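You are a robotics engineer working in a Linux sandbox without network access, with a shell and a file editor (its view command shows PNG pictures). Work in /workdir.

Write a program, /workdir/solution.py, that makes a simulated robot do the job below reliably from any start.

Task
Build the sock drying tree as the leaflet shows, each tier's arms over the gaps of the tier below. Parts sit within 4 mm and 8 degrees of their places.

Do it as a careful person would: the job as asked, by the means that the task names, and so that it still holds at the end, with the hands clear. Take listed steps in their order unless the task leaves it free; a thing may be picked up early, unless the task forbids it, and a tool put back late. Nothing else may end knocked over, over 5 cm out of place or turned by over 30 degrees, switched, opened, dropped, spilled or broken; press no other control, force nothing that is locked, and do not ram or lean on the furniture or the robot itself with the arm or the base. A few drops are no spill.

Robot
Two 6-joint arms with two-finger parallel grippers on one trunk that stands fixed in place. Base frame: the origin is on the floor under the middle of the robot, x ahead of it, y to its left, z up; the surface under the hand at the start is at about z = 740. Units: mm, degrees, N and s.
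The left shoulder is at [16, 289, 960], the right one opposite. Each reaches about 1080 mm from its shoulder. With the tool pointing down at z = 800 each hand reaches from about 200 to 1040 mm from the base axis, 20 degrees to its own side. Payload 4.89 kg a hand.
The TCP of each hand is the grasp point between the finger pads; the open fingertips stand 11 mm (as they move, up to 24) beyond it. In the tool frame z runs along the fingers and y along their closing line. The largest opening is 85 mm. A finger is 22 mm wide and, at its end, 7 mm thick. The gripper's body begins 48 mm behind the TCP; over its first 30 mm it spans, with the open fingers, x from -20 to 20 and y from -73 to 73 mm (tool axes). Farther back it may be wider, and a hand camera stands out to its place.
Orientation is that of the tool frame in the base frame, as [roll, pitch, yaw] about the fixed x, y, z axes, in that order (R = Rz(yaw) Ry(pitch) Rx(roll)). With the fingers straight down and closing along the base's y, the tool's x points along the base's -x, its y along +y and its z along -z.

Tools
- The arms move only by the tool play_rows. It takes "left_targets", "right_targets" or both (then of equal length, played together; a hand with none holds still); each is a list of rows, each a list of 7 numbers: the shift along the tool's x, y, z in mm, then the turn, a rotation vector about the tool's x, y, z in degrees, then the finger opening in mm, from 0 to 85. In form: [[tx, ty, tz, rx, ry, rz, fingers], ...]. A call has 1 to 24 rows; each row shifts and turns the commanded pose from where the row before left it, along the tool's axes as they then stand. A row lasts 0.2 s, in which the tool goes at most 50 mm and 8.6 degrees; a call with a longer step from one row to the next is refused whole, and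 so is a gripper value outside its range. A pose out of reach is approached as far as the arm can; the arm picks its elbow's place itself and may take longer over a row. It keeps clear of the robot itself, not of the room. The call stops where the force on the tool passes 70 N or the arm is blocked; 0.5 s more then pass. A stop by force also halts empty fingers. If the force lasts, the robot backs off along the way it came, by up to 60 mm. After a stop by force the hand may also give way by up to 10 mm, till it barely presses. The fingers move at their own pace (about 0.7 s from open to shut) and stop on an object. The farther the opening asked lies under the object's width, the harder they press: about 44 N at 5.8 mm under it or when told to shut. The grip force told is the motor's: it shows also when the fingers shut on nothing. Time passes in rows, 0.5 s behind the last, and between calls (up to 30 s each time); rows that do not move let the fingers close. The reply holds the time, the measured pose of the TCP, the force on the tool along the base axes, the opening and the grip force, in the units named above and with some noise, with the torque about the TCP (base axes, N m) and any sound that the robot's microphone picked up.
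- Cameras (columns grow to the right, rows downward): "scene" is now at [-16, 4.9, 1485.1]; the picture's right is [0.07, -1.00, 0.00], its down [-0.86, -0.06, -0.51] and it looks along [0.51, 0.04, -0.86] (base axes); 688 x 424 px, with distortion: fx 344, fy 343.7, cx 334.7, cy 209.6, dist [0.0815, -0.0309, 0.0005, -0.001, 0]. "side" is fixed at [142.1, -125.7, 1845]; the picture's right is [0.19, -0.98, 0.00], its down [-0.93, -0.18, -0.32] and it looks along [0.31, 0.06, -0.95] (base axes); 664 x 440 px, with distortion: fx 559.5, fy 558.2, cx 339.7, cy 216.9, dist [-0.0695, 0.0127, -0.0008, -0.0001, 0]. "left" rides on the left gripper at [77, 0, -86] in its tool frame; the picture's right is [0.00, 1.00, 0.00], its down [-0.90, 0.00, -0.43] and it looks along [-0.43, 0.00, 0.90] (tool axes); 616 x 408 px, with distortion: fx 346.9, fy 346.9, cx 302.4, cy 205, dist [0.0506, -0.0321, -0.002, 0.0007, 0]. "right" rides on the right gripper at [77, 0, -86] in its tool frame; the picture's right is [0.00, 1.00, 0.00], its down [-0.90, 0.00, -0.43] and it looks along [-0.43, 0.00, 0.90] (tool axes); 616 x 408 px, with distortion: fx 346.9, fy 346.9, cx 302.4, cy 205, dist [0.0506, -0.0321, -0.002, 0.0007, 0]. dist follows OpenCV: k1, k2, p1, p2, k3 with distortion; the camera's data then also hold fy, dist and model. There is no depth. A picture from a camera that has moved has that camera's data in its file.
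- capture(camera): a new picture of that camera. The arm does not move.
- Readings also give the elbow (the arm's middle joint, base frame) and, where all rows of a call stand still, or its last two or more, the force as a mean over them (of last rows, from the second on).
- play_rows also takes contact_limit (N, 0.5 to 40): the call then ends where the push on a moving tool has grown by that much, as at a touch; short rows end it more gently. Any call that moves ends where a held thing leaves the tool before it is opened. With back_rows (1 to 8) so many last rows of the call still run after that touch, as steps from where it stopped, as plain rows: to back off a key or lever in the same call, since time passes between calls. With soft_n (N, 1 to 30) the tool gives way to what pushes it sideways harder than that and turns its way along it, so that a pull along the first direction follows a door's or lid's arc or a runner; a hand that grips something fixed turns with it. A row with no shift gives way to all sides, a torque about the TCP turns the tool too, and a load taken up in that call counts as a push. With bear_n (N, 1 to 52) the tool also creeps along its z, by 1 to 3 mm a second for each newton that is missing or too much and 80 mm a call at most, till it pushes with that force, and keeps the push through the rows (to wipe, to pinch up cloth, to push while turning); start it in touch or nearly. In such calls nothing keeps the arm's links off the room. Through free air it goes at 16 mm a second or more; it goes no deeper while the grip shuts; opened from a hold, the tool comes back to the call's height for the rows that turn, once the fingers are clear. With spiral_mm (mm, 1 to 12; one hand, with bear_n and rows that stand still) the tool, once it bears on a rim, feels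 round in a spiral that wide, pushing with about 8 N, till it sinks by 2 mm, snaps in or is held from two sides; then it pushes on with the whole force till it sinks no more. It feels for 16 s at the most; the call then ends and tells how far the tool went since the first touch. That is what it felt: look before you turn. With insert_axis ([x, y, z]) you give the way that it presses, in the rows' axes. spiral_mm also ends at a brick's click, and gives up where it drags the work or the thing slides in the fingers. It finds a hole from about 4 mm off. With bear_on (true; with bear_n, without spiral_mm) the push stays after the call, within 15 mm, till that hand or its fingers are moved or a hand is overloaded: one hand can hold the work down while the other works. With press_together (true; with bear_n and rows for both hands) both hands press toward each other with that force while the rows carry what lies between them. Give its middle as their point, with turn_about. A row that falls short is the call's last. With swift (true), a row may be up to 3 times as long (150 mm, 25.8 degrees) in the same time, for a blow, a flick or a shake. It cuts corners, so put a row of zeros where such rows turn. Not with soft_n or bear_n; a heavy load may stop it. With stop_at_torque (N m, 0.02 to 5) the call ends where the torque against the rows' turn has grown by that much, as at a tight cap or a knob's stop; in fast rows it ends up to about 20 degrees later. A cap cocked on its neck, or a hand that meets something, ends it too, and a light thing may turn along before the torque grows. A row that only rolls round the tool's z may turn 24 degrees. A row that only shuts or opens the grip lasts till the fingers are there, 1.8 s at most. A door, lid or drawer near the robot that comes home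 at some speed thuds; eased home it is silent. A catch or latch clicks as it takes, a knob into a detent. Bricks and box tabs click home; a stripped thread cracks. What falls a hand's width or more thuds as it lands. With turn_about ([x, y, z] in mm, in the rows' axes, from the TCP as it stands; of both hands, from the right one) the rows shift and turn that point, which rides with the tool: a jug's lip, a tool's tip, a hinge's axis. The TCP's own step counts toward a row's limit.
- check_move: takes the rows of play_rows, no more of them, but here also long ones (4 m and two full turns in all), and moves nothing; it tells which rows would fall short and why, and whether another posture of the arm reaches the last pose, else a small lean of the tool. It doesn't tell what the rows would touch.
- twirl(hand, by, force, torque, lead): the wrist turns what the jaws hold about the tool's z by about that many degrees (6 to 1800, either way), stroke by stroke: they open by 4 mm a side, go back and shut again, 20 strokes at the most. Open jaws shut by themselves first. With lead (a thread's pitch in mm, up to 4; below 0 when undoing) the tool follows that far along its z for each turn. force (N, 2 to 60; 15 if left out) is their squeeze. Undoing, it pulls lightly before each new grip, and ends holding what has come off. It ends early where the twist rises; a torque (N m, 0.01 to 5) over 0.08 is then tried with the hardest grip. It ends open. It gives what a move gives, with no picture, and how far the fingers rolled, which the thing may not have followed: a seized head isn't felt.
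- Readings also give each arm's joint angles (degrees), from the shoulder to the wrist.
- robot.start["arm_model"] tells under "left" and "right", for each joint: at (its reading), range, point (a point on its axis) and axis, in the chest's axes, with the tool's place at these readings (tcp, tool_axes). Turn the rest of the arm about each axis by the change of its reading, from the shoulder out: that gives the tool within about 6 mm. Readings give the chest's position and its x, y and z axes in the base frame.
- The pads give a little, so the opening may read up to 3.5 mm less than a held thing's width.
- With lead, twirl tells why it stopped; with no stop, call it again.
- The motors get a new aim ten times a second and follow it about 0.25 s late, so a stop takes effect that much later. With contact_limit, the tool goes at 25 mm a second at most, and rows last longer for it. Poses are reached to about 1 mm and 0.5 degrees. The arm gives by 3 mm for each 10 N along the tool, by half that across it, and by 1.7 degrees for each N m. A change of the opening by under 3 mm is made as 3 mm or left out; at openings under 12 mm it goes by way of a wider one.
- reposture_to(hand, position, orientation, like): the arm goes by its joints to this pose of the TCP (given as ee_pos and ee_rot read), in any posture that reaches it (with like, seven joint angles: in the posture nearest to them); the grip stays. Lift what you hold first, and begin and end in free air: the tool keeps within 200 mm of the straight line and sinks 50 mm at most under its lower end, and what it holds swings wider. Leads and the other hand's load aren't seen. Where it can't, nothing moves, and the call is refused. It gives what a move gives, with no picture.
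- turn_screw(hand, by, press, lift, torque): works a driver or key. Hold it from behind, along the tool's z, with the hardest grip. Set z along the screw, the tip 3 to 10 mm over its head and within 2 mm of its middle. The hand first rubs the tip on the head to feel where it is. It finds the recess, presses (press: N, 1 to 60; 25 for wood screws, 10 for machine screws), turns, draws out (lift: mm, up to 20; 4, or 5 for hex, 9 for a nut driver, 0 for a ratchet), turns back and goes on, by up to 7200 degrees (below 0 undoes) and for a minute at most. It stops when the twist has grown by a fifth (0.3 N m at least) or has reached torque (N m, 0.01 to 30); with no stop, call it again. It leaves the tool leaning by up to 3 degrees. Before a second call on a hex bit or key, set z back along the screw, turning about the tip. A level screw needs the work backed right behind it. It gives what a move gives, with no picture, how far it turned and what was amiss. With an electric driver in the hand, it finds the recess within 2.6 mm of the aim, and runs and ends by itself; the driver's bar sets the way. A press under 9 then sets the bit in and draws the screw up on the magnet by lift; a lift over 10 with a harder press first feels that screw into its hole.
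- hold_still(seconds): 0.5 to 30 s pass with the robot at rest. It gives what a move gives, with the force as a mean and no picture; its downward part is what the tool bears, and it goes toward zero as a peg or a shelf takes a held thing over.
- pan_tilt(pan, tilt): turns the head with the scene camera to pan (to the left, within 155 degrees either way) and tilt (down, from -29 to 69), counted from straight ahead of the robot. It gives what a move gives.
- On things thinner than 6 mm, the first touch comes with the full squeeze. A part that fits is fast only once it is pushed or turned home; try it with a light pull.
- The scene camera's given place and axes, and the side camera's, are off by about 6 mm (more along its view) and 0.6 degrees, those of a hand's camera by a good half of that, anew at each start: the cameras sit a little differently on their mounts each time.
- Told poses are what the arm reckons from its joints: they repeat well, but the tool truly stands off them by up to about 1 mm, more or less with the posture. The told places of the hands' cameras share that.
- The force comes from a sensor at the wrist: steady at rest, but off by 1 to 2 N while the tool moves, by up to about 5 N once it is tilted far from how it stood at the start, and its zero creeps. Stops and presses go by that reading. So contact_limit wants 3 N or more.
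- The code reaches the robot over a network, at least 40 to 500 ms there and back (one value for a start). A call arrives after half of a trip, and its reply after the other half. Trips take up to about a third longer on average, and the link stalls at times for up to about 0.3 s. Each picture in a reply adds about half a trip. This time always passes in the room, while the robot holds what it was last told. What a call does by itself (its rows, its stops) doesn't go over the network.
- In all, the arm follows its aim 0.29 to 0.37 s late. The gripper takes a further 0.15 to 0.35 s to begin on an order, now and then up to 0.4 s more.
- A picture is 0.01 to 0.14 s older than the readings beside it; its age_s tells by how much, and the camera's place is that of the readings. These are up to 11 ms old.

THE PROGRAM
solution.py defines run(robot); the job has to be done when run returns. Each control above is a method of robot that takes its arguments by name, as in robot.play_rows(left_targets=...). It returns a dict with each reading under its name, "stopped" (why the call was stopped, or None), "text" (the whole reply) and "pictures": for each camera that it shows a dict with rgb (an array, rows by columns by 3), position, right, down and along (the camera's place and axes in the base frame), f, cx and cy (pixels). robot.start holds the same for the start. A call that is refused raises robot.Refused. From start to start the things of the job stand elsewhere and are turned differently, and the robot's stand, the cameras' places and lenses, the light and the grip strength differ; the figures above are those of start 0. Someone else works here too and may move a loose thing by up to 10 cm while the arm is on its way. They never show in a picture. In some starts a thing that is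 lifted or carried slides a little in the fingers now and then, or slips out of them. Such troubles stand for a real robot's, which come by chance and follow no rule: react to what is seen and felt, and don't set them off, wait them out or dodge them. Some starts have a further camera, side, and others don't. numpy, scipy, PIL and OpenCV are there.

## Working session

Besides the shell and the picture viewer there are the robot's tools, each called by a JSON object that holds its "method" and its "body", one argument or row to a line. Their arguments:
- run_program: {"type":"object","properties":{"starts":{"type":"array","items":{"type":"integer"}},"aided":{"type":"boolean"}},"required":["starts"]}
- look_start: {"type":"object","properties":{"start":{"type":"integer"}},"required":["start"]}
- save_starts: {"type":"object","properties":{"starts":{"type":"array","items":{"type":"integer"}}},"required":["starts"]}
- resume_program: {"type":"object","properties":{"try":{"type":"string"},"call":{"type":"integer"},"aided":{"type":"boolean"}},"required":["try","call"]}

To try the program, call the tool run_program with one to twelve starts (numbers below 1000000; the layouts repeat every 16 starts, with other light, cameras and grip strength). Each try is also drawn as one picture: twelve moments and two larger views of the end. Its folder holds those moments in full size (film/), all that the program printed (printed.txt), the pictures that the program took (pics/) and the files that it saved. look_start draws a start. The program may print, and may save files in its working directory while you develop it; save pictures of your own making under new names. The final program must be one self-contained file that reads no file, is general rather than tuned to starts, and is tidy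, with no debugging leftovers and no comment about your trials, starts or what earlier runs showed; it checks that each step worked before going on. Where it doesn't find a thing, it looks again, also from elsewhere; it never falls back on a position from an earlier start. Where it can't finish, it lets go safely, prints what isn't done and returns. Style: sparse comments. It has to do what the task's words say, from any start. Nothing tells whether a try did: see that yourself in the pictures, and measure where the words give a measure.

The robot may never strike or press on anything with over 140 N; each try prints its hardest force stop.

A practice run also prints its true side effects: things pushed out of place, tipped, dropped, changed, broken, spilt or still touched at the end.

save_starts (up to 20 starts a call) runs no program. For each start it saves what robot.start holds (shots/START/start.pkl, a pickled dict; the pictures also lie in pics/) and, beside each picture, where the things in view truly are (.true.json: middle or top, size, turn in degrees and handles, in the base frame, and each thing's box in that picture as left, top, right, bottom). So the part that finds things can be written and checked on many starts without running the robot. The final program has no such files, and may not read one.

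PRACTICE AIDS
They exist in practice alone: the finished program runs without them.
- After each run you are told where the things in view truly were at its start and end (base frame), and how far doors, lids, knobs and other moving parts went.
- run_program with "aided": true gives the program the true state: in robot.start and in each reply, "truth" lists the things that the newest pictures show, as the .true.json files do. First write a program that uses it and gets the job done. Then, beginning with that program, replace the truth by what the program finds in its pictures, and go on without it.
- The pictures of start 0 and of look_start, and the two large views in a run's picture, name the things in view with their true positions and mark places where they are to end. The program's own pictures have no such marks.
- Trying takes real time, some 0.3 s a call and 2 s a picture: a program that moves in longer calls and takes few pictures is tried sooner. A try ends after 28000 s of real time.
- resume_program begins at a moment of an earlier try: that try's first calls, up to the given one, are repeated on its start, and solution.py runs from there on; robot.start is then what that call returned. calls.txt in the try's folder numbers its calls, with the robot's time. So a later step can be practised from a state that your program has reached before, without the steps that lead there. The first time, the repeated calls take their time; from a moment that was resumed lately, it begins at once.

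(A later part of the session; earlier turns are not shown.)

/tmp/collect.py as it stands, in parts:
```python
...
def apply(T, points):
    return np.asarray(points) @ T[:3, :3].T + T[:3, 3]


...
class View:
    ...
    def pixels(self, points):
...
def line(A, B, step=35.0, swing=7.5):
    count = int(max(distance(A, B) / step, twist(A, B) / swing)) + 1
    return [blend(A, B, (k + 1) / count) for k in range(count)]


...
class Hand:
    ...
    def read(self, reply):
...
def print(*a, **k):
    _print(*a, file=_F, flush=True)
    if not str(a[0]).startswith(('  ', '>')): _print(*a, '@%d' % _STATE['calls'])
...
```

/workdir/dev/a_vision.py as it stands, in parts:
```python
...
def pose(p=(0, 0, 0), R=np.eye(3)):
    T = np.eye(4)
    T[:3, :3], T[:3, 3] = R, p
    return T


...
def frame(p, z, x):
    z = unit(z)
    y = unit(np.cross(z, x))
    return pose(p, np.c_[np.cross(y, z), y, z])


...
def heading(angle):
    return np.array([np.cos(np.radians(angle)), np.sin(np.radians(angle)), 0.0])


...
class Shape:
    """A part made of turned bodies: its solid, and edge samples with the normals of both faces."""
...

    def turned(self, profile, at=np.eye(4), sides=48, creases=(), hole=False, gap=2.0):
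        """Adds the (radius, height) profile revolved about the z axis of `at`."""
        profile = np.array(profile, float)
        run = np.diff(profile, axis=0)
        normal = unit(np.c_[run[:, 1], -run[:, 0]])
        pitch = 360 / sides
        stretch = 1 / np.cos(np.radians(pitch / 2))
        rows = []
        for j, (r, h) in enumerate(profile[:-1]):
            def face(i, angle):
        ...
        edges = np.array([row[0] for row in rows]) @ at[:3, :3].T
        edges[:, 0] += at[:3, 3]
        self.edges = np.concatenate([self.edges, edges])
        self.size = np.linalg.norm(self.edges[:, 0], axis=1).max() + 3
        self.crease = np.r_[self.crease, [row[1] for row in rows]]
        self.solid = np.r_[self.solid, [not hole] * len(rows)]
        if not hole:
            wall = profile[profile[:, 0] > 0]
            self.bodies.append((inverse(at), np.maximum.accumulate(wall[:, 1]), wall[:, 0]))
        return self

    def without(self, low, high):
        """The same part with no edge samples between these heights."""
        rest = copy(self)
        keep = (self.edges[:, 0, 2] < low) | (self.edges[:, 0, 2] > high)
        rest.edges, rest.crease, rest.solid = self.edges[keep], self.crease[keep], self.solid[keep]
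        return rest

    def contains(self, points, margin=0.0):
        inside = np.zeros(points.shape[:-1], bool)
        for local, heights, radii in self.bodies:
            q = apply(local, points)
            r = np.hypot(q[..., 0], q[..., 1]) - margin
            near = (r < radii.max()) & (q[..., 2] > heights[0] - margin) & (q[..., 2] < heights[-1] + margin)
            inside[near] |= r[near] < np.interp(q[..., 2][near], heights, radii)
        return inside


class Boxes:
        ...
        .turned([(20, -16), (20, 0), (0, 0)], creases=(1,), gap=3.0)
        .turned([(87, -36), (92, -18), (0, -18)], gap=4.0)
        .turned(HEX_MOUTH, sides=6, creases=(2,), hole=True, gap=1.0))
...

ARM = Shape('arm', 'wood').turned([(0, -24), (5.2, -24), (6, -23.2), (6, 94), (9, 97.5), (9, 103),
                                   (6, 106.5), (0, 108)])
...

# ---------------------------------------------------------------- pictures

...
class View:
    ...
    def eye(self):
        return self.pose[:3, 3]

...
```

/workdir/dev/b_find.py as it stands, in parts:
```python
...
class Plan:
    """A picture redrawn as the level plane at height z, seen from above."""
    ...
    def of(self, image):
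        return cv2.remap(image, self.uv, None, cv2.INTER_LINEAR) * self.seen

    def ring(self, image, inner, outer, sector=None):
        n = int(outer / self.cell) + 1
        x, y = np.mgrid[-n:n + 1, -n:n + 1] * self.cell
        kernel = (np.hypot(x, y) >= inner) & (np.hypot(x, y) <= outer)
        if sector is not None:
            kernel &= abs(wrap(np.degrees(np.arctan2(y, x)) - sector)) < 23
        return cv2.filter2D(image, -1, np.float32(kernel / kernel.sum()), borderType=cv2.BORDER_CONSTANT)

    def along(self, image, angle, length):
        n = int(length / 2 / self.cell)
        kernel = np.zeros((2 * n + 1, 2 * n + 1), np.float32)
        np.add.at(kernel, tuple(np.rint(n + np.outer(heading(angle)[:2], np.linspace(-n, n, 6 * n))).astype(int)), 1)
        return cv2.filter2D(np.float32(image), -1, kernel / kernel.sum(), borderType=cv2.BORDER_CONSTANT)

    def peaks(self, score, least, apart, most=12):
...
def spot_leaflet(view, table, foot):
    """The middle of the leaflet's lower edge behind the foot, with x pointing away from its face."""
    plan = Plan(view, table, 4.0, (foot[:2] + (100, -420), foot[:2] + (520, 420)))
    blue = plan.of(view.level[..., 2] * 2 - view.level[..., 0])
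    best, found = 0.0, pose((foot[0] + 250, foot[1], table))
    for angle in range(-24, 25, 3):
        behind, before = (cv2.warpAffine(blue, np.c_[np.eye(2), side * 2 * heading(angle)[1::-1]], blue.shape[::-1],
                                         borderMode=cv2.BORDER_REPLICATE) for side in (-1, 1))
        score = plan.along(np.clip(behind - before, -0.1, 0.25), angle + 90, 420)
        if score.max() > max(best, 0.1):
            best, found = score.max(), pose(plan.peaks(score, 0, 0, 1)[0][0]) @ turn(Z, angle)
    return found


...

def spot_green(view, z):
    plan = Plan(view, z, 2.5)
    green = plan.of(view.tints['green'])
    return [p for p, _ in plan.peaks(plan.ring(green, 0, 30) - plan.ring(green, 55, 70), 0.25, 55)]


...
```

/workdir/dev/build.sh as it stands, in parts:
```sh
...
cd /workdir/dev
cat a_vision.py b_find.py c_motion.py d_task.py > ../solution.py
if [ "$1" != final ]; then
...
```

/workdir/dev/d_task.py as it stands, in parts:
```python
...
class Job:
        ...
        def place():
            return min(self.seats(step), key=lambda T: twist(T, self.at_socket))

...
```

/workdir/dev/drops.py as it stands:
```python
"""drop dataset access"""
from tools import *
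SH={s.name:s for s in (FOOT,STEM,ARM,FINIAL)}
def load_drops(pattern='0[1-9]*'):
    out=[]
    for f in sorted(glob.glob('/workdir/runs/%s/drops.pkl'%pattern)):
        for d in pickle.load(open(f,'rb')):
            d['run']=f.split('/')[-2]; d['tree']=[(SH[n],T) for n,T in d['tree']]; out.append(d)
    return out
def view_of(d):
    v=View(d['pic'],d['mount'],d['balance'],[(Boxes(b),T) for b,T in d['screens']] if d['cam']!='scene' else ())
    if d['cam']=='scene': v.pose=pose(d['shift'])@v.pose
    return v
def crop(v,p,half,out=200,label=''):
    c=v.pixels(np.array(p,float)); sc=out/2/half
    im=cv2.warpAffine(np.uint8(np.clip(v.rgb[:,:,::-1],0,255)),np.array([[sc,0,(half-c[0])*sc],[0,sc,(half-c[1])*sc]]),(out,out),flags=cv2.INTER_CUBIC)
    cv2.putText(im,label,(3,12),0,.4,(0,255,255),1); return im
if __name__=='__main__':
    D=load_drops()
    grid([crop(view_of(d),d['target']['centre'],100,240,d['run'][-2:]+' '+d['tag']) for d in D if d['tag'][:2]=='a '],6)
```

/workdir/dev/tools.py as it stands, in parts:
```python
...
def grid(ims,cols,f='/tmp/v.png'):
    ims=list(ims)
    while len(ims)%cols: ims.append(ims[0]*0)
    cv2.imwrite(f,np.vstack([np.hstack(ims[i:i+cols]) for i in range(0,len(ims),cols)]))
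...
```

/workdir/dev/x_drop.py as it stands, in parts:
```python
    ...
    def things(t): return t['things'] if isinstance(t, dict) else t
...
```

View /tmp/v.png

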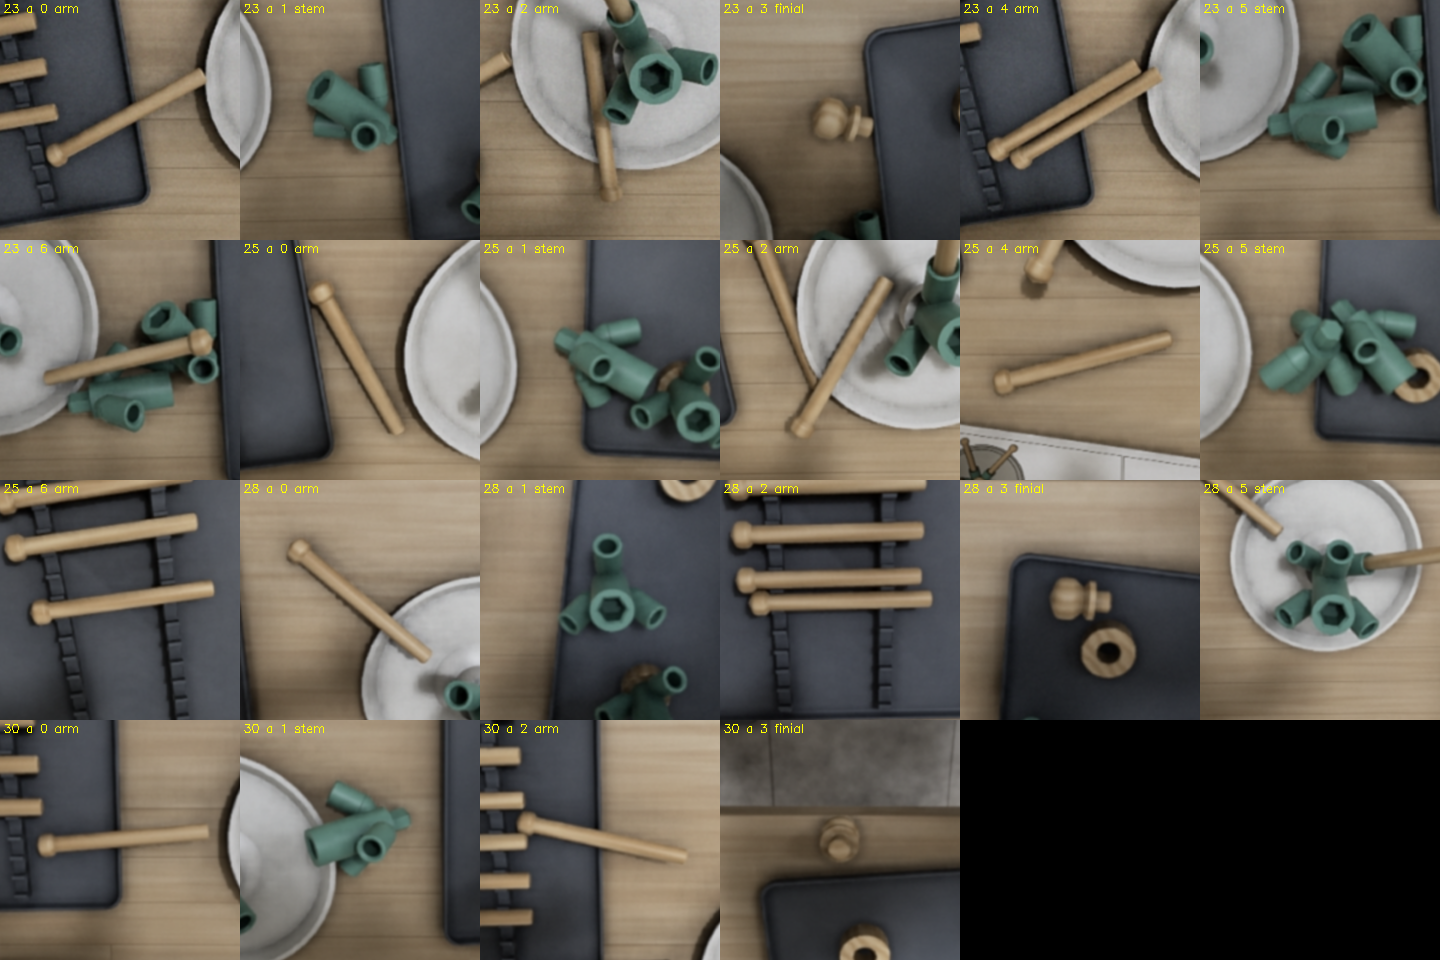

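```bash
cd /workdir/dev
ls ../runs/015_start3/pics | head; ls ../runs/015_start3/pics | grep -c true; ls ../runs/016_start23/pics | grep -c true; head -c 600 ../runs/015_start3/calls.txt; python3 - <<'E'
from drops import *
D=load_drops()
for d in D:
    if d['tag'][:2]=='a ': t=d['target']; print(d['run'][-2:],d['tag'],t['centre'],t['yaw'],t['tilt'],t['foot_top_z'],t.get('handles'))
print(type(D[0]['truth']), D[0]['pic'].keys())
E
```

```text
000_left.json
000_left.png
000_right.json
000_right.png
000_scene.json
000_scene.png
000_side.json
000_side.png
006_scene.json
006_scene.png
0
0
1 0.2 s check_move
2 3.2 s play_rows
3 3.4 s check_move
4 5.3 s play_rows
5 5.6 s capture
6 6.2 s check_move
7 9.7 s play_rows
8 10.0 s capture
9 11.0 s check_move
10 12.7 s play_rows
11 13.0 s capture
12 14.0 s check_move
13 17.1 s play_rows
14 17.4 s capture
15 18.9 s check_move
16 22.8 s play_rows
17 23.0 s capture
18 24.6 s check_move
19 28.6 s play_rows
20 28.8 s capture
21 30.2 s check_move
22 33.4 s play_rows
23 33.6 s capture
24 35.6 s check_move
25 39.5 s play_rows
26 39.8 s check_move
27 43.3 s play_rows
28 43.5 s capture
29 44.7 s check_move
30 47.8 s play_rows
31 48.1 s capture
32 23 a 0 arm [519.0, -105.0, 757.0] -174.0 94 [742.0, 773.0] None
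23 a 1 stem [506.0, 204.0, 770.0] 46.0 66 [722.0, 817.0] [[486.0, 183.0, 774.0]]
23 a 2 arm [532.0, 18.0, 760.0] 63.0 84 [743.0, 778.0] None
23 a 3 finial [387.0, 193.0, 755.0] -15.0 87 [734.0, 775.0] None
23 a 4 arm [514.0, -93.0, 758.0] 50.0 96 [740.0, 776.0] None
23 a 5 stem [537.0, 153.0, 775.0] -81.0 89 [739.0, 810.0] [[533.0, 180.0, 767.0]]
23 a 6 arm [506.0, 154.0, 776.0] 10.0 69 [741.0, 811.0] None
25 a 0 arm [515.0, -71.0, 748.0] -58.0 89 [735.0, 761.0] None
25 a 1 stem [499.0, 209.0, 779.0] -136.0 74 [731.0, 827.0] [[512.0, 235.0, 779.0]]
25 a 2 arm [540.0, -10.0, 761.0] 58.0 83 [742.0, 781.0] None
25 a 4 arm [650.0, -13.0, 748.0] -26.0 89 [737.0, 759.0] None
25 a 5 stem [509.0, 197.0, 775.0] 58.0 128 [719.0, 831.0] [[524.0, 179.0, 758.0]]
25 a 6 arm [475.0, -223.0, 762.0] 8.0 90 [751.0, 772.0] None
28 a 0 arm [403.0, -48.0, 759.0] -178.0 100 [737.0, 781.0] None
28 a 1 stem [509.0, 242.0, 783.0] -56.0 0 [744.0, 822.0] [[504.0, 249.0, 811.0]]
28 a 2 arm [559.0, -253.0, 762.0] 1.0 90 [751.0, 772.0] None
28 a 3 finial [380.0, 282.0, 759.0] 171.0 87 [736.0, 781.0] None
28 a 5 stem [480.0, 37.0, 857.0] -70.0 0 [818.0, 896.0] [[477.0, 44.0, 885.0]]
30 a 0 arm [543.0, -91.0, 758.0] 161.0 95 [742.0, 775.0] None
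30 a 1 stem [511.0, 194.0, 758.0] -3.0 66 [696.0, 821.0] [[508.0, 170.0, 774.0]]
30 a 2 arm [419.0, -94.0, 758.0] 123.0 95 [742.0, 774.0] None
30 a 3 finial [261.0, 308.0, 757.0] -145.0 180 [735.0, 779.0] None
<class 'list'> dict_keys(['position', 'right', 'down', 'along', 'f', 'cx', 'cy', 'fy', 'dist', 'model', 'age_s', 'rgb'])
```

```bash
cd /workdir/dev; cp a_vision.py a_vision.v3; cp b_find.py b_find.v3; cp d_task.py d_task.v3
python3 - <<'E'
s=open('a_vision.py').read()
s=s.replace('''    def turned(self, profile, at=np.eye(4), sides=48, creases=(), hole=False, gap=2.0):
        """Adds the (radius, height) profile revolved about the z axis of `at`."""''','''    def turned(self, profile, at=np.eye(4), sides=48, creases=(), hole=False, gap=2.0, bore=-np.inf):
        """Adds the (radius, height) profile revolved about the z axis of `at`."""''')
s=s.replace("np.maximum.accumulate(wall[:, 1]), wall[:, 0]))","np.maximum.accumulate(wall[:, 1]), wall[:, 0], bore))")
s=s.replace("for local, heights, radii in self.bodies:","for local, heights, radii, bore in self.bodies:")
s=s.replace("""            near = (r < radii.max()) & (q[..., 2] > heights[0] - margin) & (q[..., 2] < heights[-1] + margin)
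""","""            near = (r < radii.max()) & (r + 2 * margin > bore)
            near &= (q[..., 2] > heights[0] - margin) & (q[..., 2] < heights[-1] + margin)
""")
s=s.replace(".turned([(87, -36), (92, -18), (0, -18)], gap=4.0)",".turned([(87, -36), (92, -18), (0, -18)], gap=4.0, bore=84)")
a=s.index("ARM = Shape('arm'"); b=s.index("# ---------------------------------------------------------------- pictures")
s=s[:a]+'''ARM_PROFILE = [(0, -24), (5.2, -24), (6, -23.2), (6, 94), (9, 97.5), (9, 103), (6, 106.5), (0, 108)]
ARM = Shape('arm', 'wood').turned(ARM_PROFILE)
ARM_ENDS = Shape('arm', 'wood').turned(ARM_PROFILE, gap=0.8).without(-22, 93)

FINIAL_HEAD = [(14, 0), (14, 4), (9, 8), (13.5, 14), (15, 18), (15, 22), (12.8, 26.5), (9, 29), (0, 32)]
FINIAL = Shape('finial', 'wood').turned([(0, -12), (6.4, -12), (7.2, -11), (7.2, 0), *FINIAL_HEAD])
CUP_PROFILE = [(19, -12), (19, 0), (0, 0)]
CUP = Shape('cup', 'wood').turned(CUP_PROFILE)
FINIAL_IN_CUP = Shape('finial', 'wood').turned([(0, 0), *FINIAL_HEAD]).turned(CUP_PROFILE)

LEAFLET = Boxes([[(-30, -225, 0), (200, 225, 120)], [(15, -225, 120), (200, 225, 275)]])


'''+s[b:]
open('a_vision.py','w').write(s)

s=open('b_find.py').read()
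s=s.replace('''    def ring(self, image''','''    def beside(self, image, way):
        """The image as it is that far off each place."""
        move = np.c_[np.eye(2), -way[1::-1] / self.cell]
        return cv2.warpAffine(image, move, image.shape[1::-1], borderMode=cv2.BORDER_REPLICATE)

    def contrast(self, level, a, b):
        step = np.linalg.norm(self.beside(level, a) - self.beside(level, b), axis=2)
        return step / (step + 0.15)

    def ring(self, image''')
s=s.replace("return cv2.remap(image, self.uv, None, cv2.INTER_LINEAR) * self.seen","return (cv2.remap(image, self.uv, None, cv2.INTER_LINEAR).T * self.seen.T).T.copy()")
s=s.replace('''        behind, before = (cv2.warpAffine(blue, np.c_[np.eye(2), side * 2 * heading(angle)[1::-1]], blue.shape[::-1],
                                         borderMode=cv2.BORDER_REPLICATE) for side in (-1, 1))
''','''        behind, before = (plan.beside(blue, side * heading(angle)) for side in (8, -8))
''')
a=s.index("def spot_green")
s=s[:a]+'''def spot_green(view, z, box):
    plan = Plan(view, z, 2.5, box)
    green = plan.of(view.tints['green'])
    return [pose(p) for p, _ in plan.peaks(plan.ring(green, 0, 30) - 0.5 * plan.ring(green, 55, 70), 0.25, 50)]


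def spot_knobs(view, z, box):
    """Round wooden things of the finial's size, best first."""
    plan = Plan(view, z, 2.0, box)
    level, wood = plan.of(view.level), plan.of(view.tints['wood'])
    rim = [plan.contrast(level, 10 * heading(a), 23 * heading(a)) for a in range(0, 360, 30)]
    score = np.sort(rim, 0)[:8].mean(0) * plan.ring(wood, 0, 12) ** 2 * (plan.ring(np.float32(plan.seen), 0, 26) > 0.99)
    return [pose(p) for p, _ in plan.peaks(score, 0.25, 30, 6)]


def spot_bars(view, z, box):
    """Wooden bars of an arm's size, best first: their middles, with z along them."""
    plan = Plan(view, z, 2.0, box)
    level = cv2.GaussianBlur(plan.of(view.level), (0, 0), 0.6)
    wood = plan.of(view.tints['wood']) * cv2.erode(np.uint8(plan.seen), np.ones((11, 11)))
    best, angles = np.zeros_like(wood), np.zeros_like(wood)
    for angle in range(0, 180, 3):
        across = heading(angle + 90)
        ridge = np.minimum(*(plan.contrast(level, 2 * side * across, 8 * side * across) for side in (-1, 1)))
        score = plan.along(wood * np.minimum(ridge, 0.6), angle, 132)
        angles[score > best] = angle
        best = np.maximum(best, score)
    bars = []
    while len(bars) < 14 and best.max() > 0.25:
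        middle, (i, j) = plan.peaks(best, 0, 0, 1)[0]
        bars.append(frame(middle, heading(angles[i, j]), Z))
        ends = [np.array([j, i]) + side * heading(angles[i, j])[1::-1] * 100 / plan.cell for side in (-1, 1)]
        cv2.line(best, *(tuple(map(int, end)) for end in ends), 0, 7)
    return bars
'''
open('b_find.py','w').write(s)
E
cat > t7.py <<'E'
from drops import *
D=load_drops()
NAME={'arm':(spot_bars,758,'wooden arm'),'stem':(spot_green,780,'tree stem'),'finial':(spot_knobs,765,'wooden finial')}
for d in D:
    w=d['tag'].split()
    if w[0] not in('a','drop'): continue
    name=w[2]; f,z,tn=NAME[name]; v=view_of(d)
    if w[0]=='drop':
        nxt=[e for e in D if e['run']==d['run'] and e['tag'].startswith('a %s '%w[1])]
        if not nxt: continue
        t=nxt[0]['target']; box=((150,-600),(800,650))
    else: t=d['target']; c=np.array(t['centre']); box=(c[:2]-260,c[:2]+260)
    t0=time.process_time(); S=f(v,z,box); t0=time.process_time()-t0
    def off(T,t):
        c=np.array(t['centre']); c=v.eye+(c-v.eye)*(z-v.eye[2])/(c[2]-v.eye[2]); return np.linalg.norm(T[:3,3]-c)
    e=[off(T,t) for T in S]
    false=sum(min(off(T,u) for u in d['truth'] if tn in u['name'])>25 for T in S)
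    print(d['run'][-2:],d['cam'],d['tag'][:14],'n',len(S),'false',false,'rank',np.argmin(e) if e else None,'err %.0f'%min(e+[999]),'%.1fs'%t0)
E
python3 t7.py
```

```text
23 scene drop 0 arm [55 n 14 false 6 rank 9 err 6 2.6s
23 right a 0 arm n 14 false 8 rank 5 err 3 0.7s
23 scene drop 1 stem [4 n 3 false 0 rank 1 err 11 0.0s
23 left a 1 stem n 3 false 0 rank 1 err 10 0.0s
23 scene drop 2 arm [51 n 14 false 7 rank 8 err 120 2.6s
23 right a 2 arm n 14 false 11 rank 1 err 4 0.7s
23 scene drop 3 finial  n 6 false 5 rank 3 err 11 0.2s
23 left a 3 finial n 6 false 5 rank 0 err 6 0.1s
23 scene drop 4 arm [53 n 14 false 7 rank 8 err 4 2.7s
23 right a 4 arm n 14 false 6 rank 4 err 2 0.8s
23 scene drop 5 stem [4 n 3 false 0 rank 0 err 13 0.0s
23 left a 5 stem n 3 false 0 rank 2 err 8 0.0s
23 scene drop 6 arm [48 n 14 false 8 rank 7 err 219 2.7s
23 left a 6 arm n 14 false 11 rank 0 err 5 0.7s
25 scene drop 0 arm [56 n 14 false 7 rank 8 err 158 2.7s
25 right a 0 arm n 14 false 6 rank 3 err 7 0.7s
25 scene drop 1 stem [4 n 3 false 0 rank 0 err 4 0.0s
25 left a 1 stem n 3 false 0 rank 0 err 8 0.0s
25 scene drop 2 arm [52 n 14 false 8 rank 7 err 224 2.8s
25 right a 2 arm n 14 false 10 rank 0 err 3 0.7s
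25 scene drop 4 arm [56 n 14 false 8 rank 10 err 4 2.7s
25 right a 4 arm n 14 false 11 rank 4 err 2 0.6s
25 scene drop 5 stem [5 n 4 false 2 rank 0 err 18 0.0s
25 left a 5 stem n 4 false 2 rank 0 err 19 0.0s
25 scene drop 6 arm [46 n 14 false 8 rank 6 err 10 2.5s
25 right a 6 arm n 14 false 6 rank 2 err 1 0.7s
28 scene drop 0 arm [41 n 14 false 8 rank 1 err 143 2.6s
28 right a 0 arm n 14 false 9 rank 1 err 0 0.7s
28 scene drop 1 stem [5 n 3 false 0 rank 0 err 11 0.0s
28 left a 1 stem n 3 false 0 rank 2 err 5 0.0s
28 scene drop 2 arm [57 n 14 false 7 rank 6 err 4 2.8s
28 right a 2 arm n 14 false 7 rank 1 err 3 0.6s
28 scene drop 3 finial  n 6 false 5 rank 1 err 10 0.2s
28 left a 3 finial n 6 false 5 rank 0 err 6 0.1s
28 scene drop 5 stem [4 n 3 false 0 rank 1 err 19 0.0s
28 right a 5 stem n 3 false 0 rank 1 err 6 0.0s
30 scene drop 0 arm [56 n 14 false 7 rank 4 err 119 2.7s
30 right a 0 arm n 14 false 6 rank 5 err 2 0.7s
30 scene drop 1 stem [4 n 3 false 0 rank 1 err 4 0.0s
30 left a 1 stem n 3 false 0 rank 0 err 9 0.0s
30 scene drop 2 arm [53 n 14 false 8 rank 13 err 43 2.8s
30 right a 2 arm n 14 false 5 rank 6 err 2 0.6s
30 scene drop 3 finial  n 6 false 6 rank 0 err 97 0.2s
30 left a 3 finial n 6 false 4 rank 4 err 16 0.1s
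```

```bash
cd /workdir/dev; cat > t8.py <<'E'
from drops import *
D=load_drops()
ims=[]
sc=[]
_p=Plan.peaks
def pk(self,score,*a):
    r=_p(self,score,*a); sc.extend(score[ij] for _,ij in r); return r
Plan.peaks=pk
for run,tag in eval(sys.argv[1]):
    d=[d for d in D if d['run'][-2:]==run and d['tag'].startswith(tag)][0]; v=view_of(d); sc.clear()
    if d['cam']=='scene': box=((150,-600),(800,650))
    else: c=np.array(d['target']['centre']); box=(c[:2]-260,c[:2]+260)
    im=np.uint8(np.clip(v.rgb[:,:,::-1],0,255)).copy()
    for T,s in zip((spot_knobs if 'finial' in d['tag'] else spot_bars)(v,758,box),sc):
        a,b=v.pixels(apply(T,[-66*Z,66*Z]) if 'finial' not in d['tag'] else apply(T,[-6*X,6*X])).astype(int); cv2.line(im,tuple(a),tuple(b),(0,0,255),1); cv2.putText(im,'%d'%(100*s),tuple(a),0,.4,(0,255,255),1)
    ims.append(cv2.resize(im,(688,424)))
grid(ims,2)
E
python3 t8.py "[('25','drop 4'),('25','a 4'),('30','drop 2'),('23','a 2'),('23','drop 3'),('30','a 3')]"
```

```text
(no output)
```

View /tmp/v.png

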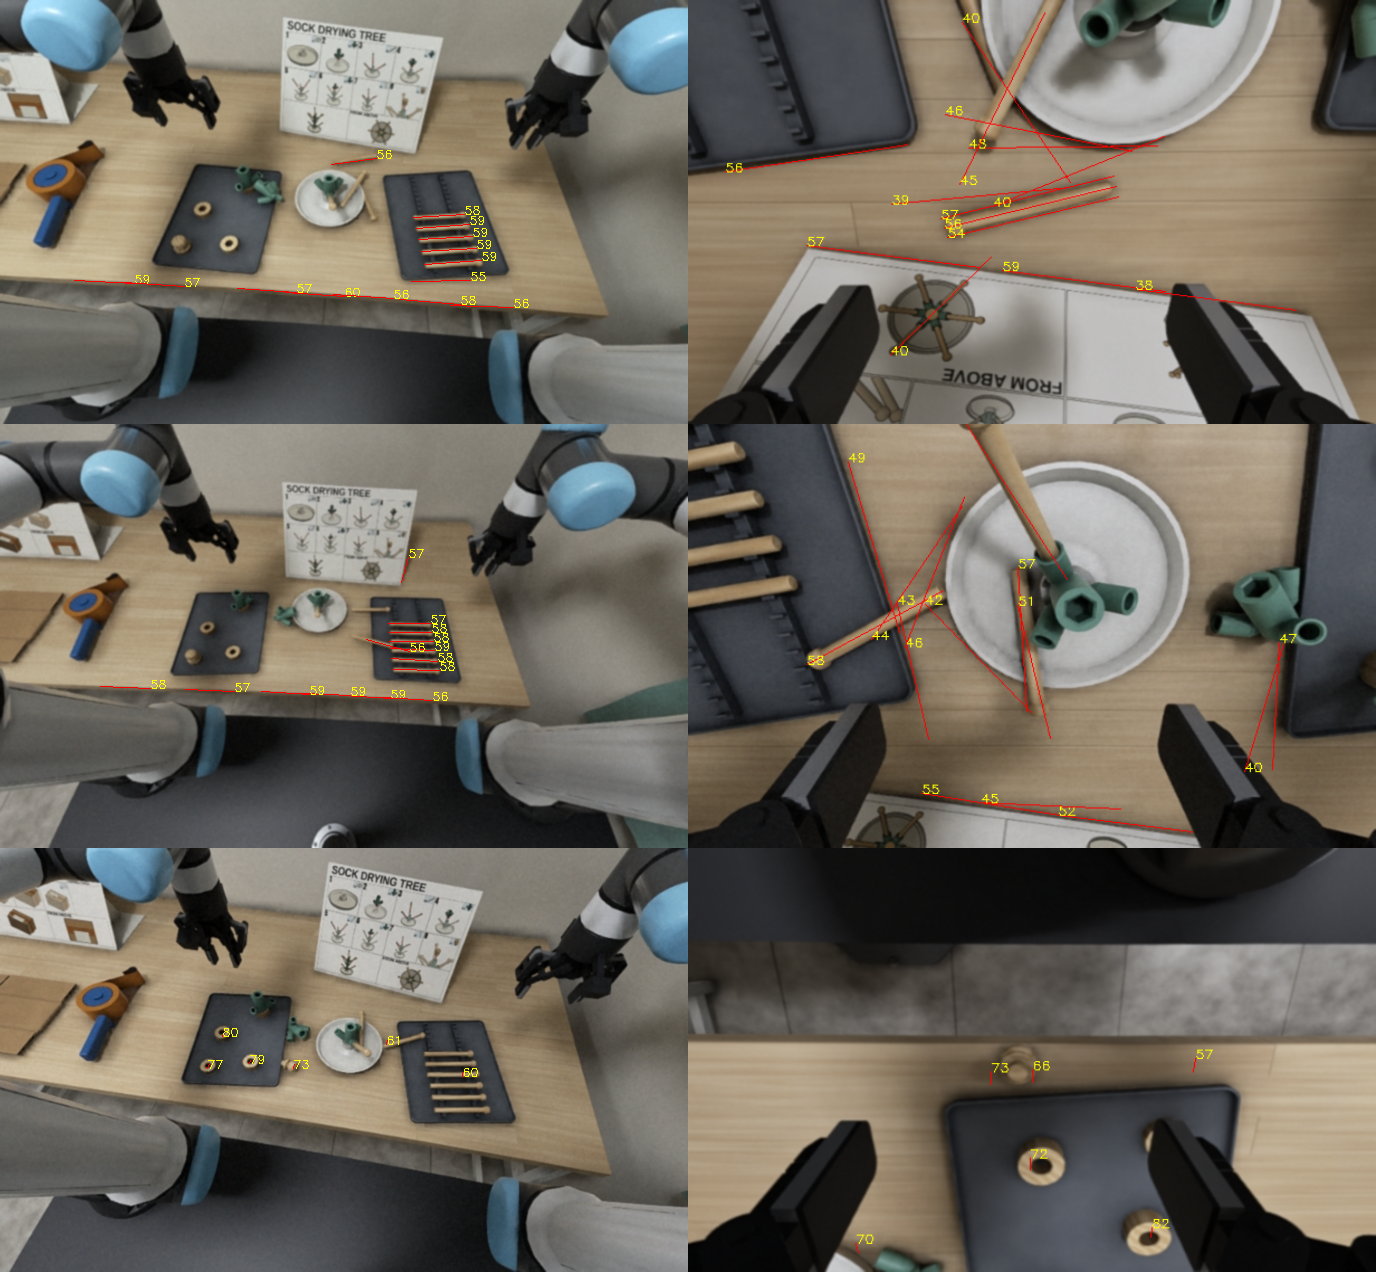

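```bash
cd /workdir/dev; python3 - <<'E'
s=open('b_find.py').read()
a=s.index("    def contrast("); b=s.index("    def ring(")
s=s[:a]+'''    def step(self, image, inner, outer):
        """How far the image falls from the inner offset to the outer one, at most 1."""
        return np.clip((self.beside(image, inner) - self.beside(image, outer)) / 0.35, -0.3, 1)

'''+s[b:]
s=s.replace("return (cv2.remap(image, self.uv, None, cv2.INTER_LINEAR).T * self.seen.T).T.copy()","return cv2.remap(image, self.uv, None, cv2.INTER_LINEAR) * self.seen")
a=s.index("def spot_knobs")
s=s[:a]+'''def wood_plan(view, z, box):
    """A plan with its wooden places and their yellowness, which falls at shadows and at other things."""
    plan = Plan(view, z, 2.0, box)
    yellow = np.log(np.maximum(cv2.GaussianBlur(view.rgb[..., 0] - view.rgb[..., 2], (0, 0), 0.6), 0) + 12)
    wood = plan.of(view.tints['wood']) * cv2.erode(np.uint8(plan.seen), np.ones((15, 15)))
    return plan, wood, cv2.GaussianBlur(plan.of(yellow), (0, 0), 0.7)


def spot_knobs(view, z, box):
    """Round wooden things of the finial's size, best first."""
    plan, wood, yellow = wood_plan(view, z, box)
    rim = [np.max([plan.step(yellow, 8 * heading(a), r * heading(a)) for r in (15, 19, 24)], 0) for a in range(0, 360, 30)]
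    score = np.sort(rim, 0)[:10].mean(0) * plan.ring(wood, 0, 12) ** 2
    return [pose(p) for p, _ in plan.peaks(score, 0.3, 28, 6)]


def spot_bars(view, z, box):
    """Wooden bars of an arm's size, best first: their middles, with z along them."""
    plan, wood, yellow = wood_plan(view, z, box)
    best, angles = np.zeros_like(wood), np.zeros_like(wood)
    for angle in range(0, 180, 2):
        ridge = wood * np.minimum(*(plan.step(yellow, 0 * X, side * heading(angle + 90)) for side in (-8, 8)))
        ahead = plan.along(ridge, angle, 44)
        thirds = [plan.beside(ahead, s * heading(angle)) for s in (-90, -44, 0, 44, 90)]
        score = np.mean(thirds[1:4], 0) - 0.3 * np.maximum(np.maximum(thirds[0], thirds[4]), 0)
        angles[score > best] = angle
        best = np.maximum(best, score)
    bars = []
    while len(bars) < 12 and best.max() > 0.25:
        middle, (i, j) = plan.peaks(best, 0, 0, 1)[0]
        bars.append(frame(middle, heading(angles[i, j]), Z))
        ends = [np.array([j, i]) + side * heading(angles[i, j])[1::-1] * 100 / plan.cell for side in (-1, 1)]
        cv2.line(best, *(tuple(map(int, end)) for end in ends), 0, 9)
    return bars
'''
open('b_find.py','w').write(s)
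E
python3 t7.py | grep -v stem; python3 t8.py "[('25','drop 4'),('25','a 4'),('30','drop 2'),('23','a 2'),('23','drop 3'),('30','a 3')]"
```

```text
23 scene drop 0 arm [55 n 11 false 3 rank 7 err 8 2.6s
23 right a 0 arm n 12 false 2 rank 4 err 4 0.9s
23 scene drop 2 arm [51 n 11 false 1 rank 7 err 2 2.7s
23 right a 2 arm n 12 false 7 rank 1 err 3 1.0s
23 scene drop 3 finial  n 6 false 6 rank 0 err 110 0.2s
23 left a 3 finial n 6 false 5 rank 1 err 1 0.0s
23 scene drop 4 arm [53 n 9 false 1 rank 5 err 121 2.4s
23 right a 4 arm n 12 false 1 rank 4 err 4 1.1s
23 scene drop 6 arm [48 n 11 false 4 rank 4 err 8 2.5s
23 left a 6 arm n 7 false 3 rank 0 err 7 1.0s
25 scene drop 0 arm [56 n 11 false 2 rank 8 err 14 2.5s
25 right a 0 arm n 12 false 2 rank 4 err 2 1.0s
25 scene drop 2 arm [52 n 11 false 3 rank 6 err 6 2.8s
25 right a 2 arm n 10 false 6 rank 0 err 6 1.0s
25 scene drop 4 arm [56 n 10 false 3 rank 5 err 103 2.6s
25 right a 4 arm n 6 false 4 rank 0 err 2 1.1s
25 scene drop 6 arm [46 n 12 false 5 rank 4 err 11 2.4s
25 right a 6 arm n 10 false 3 rank 0 err 1 0.9s
28 scene drop 0 arm [41 n 11 false 2 rank 8 err 9 2.6s
28 right a 0 arm n 11 false 2 rank 1 err 3 0.9s
28 scene drop 2 arm [57 n 8 false 1 rank 3 err 46 2.3s
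28 right a 2 arm n 10 false 2 rank 3 err 2 0.8s
28 scene drop 3 finial  n 6 false 5 rank 2 err 4 0.2s
28 left a 3 finial n 6 false 5 rank 0 err 4 0.0s
30 scene drop 0 arm [56 n 8 false 0 rank 7 err 1 2.7s
30 right a 0 arm n 12 false 5 rank 5 err 4 1.1s
30 scene drop 2 arm [53 n 9 false 1 rank 7 err 9 2.5s
30 right a 2 arm n 12 false 1 rank 5 err 3 1.0s
30 scene drop 3 finial  n 6 false 6 rank 1 err 102 0.2s
30 left a 3 finial n 6 false 5 rank 2 err 4 0.1s
```

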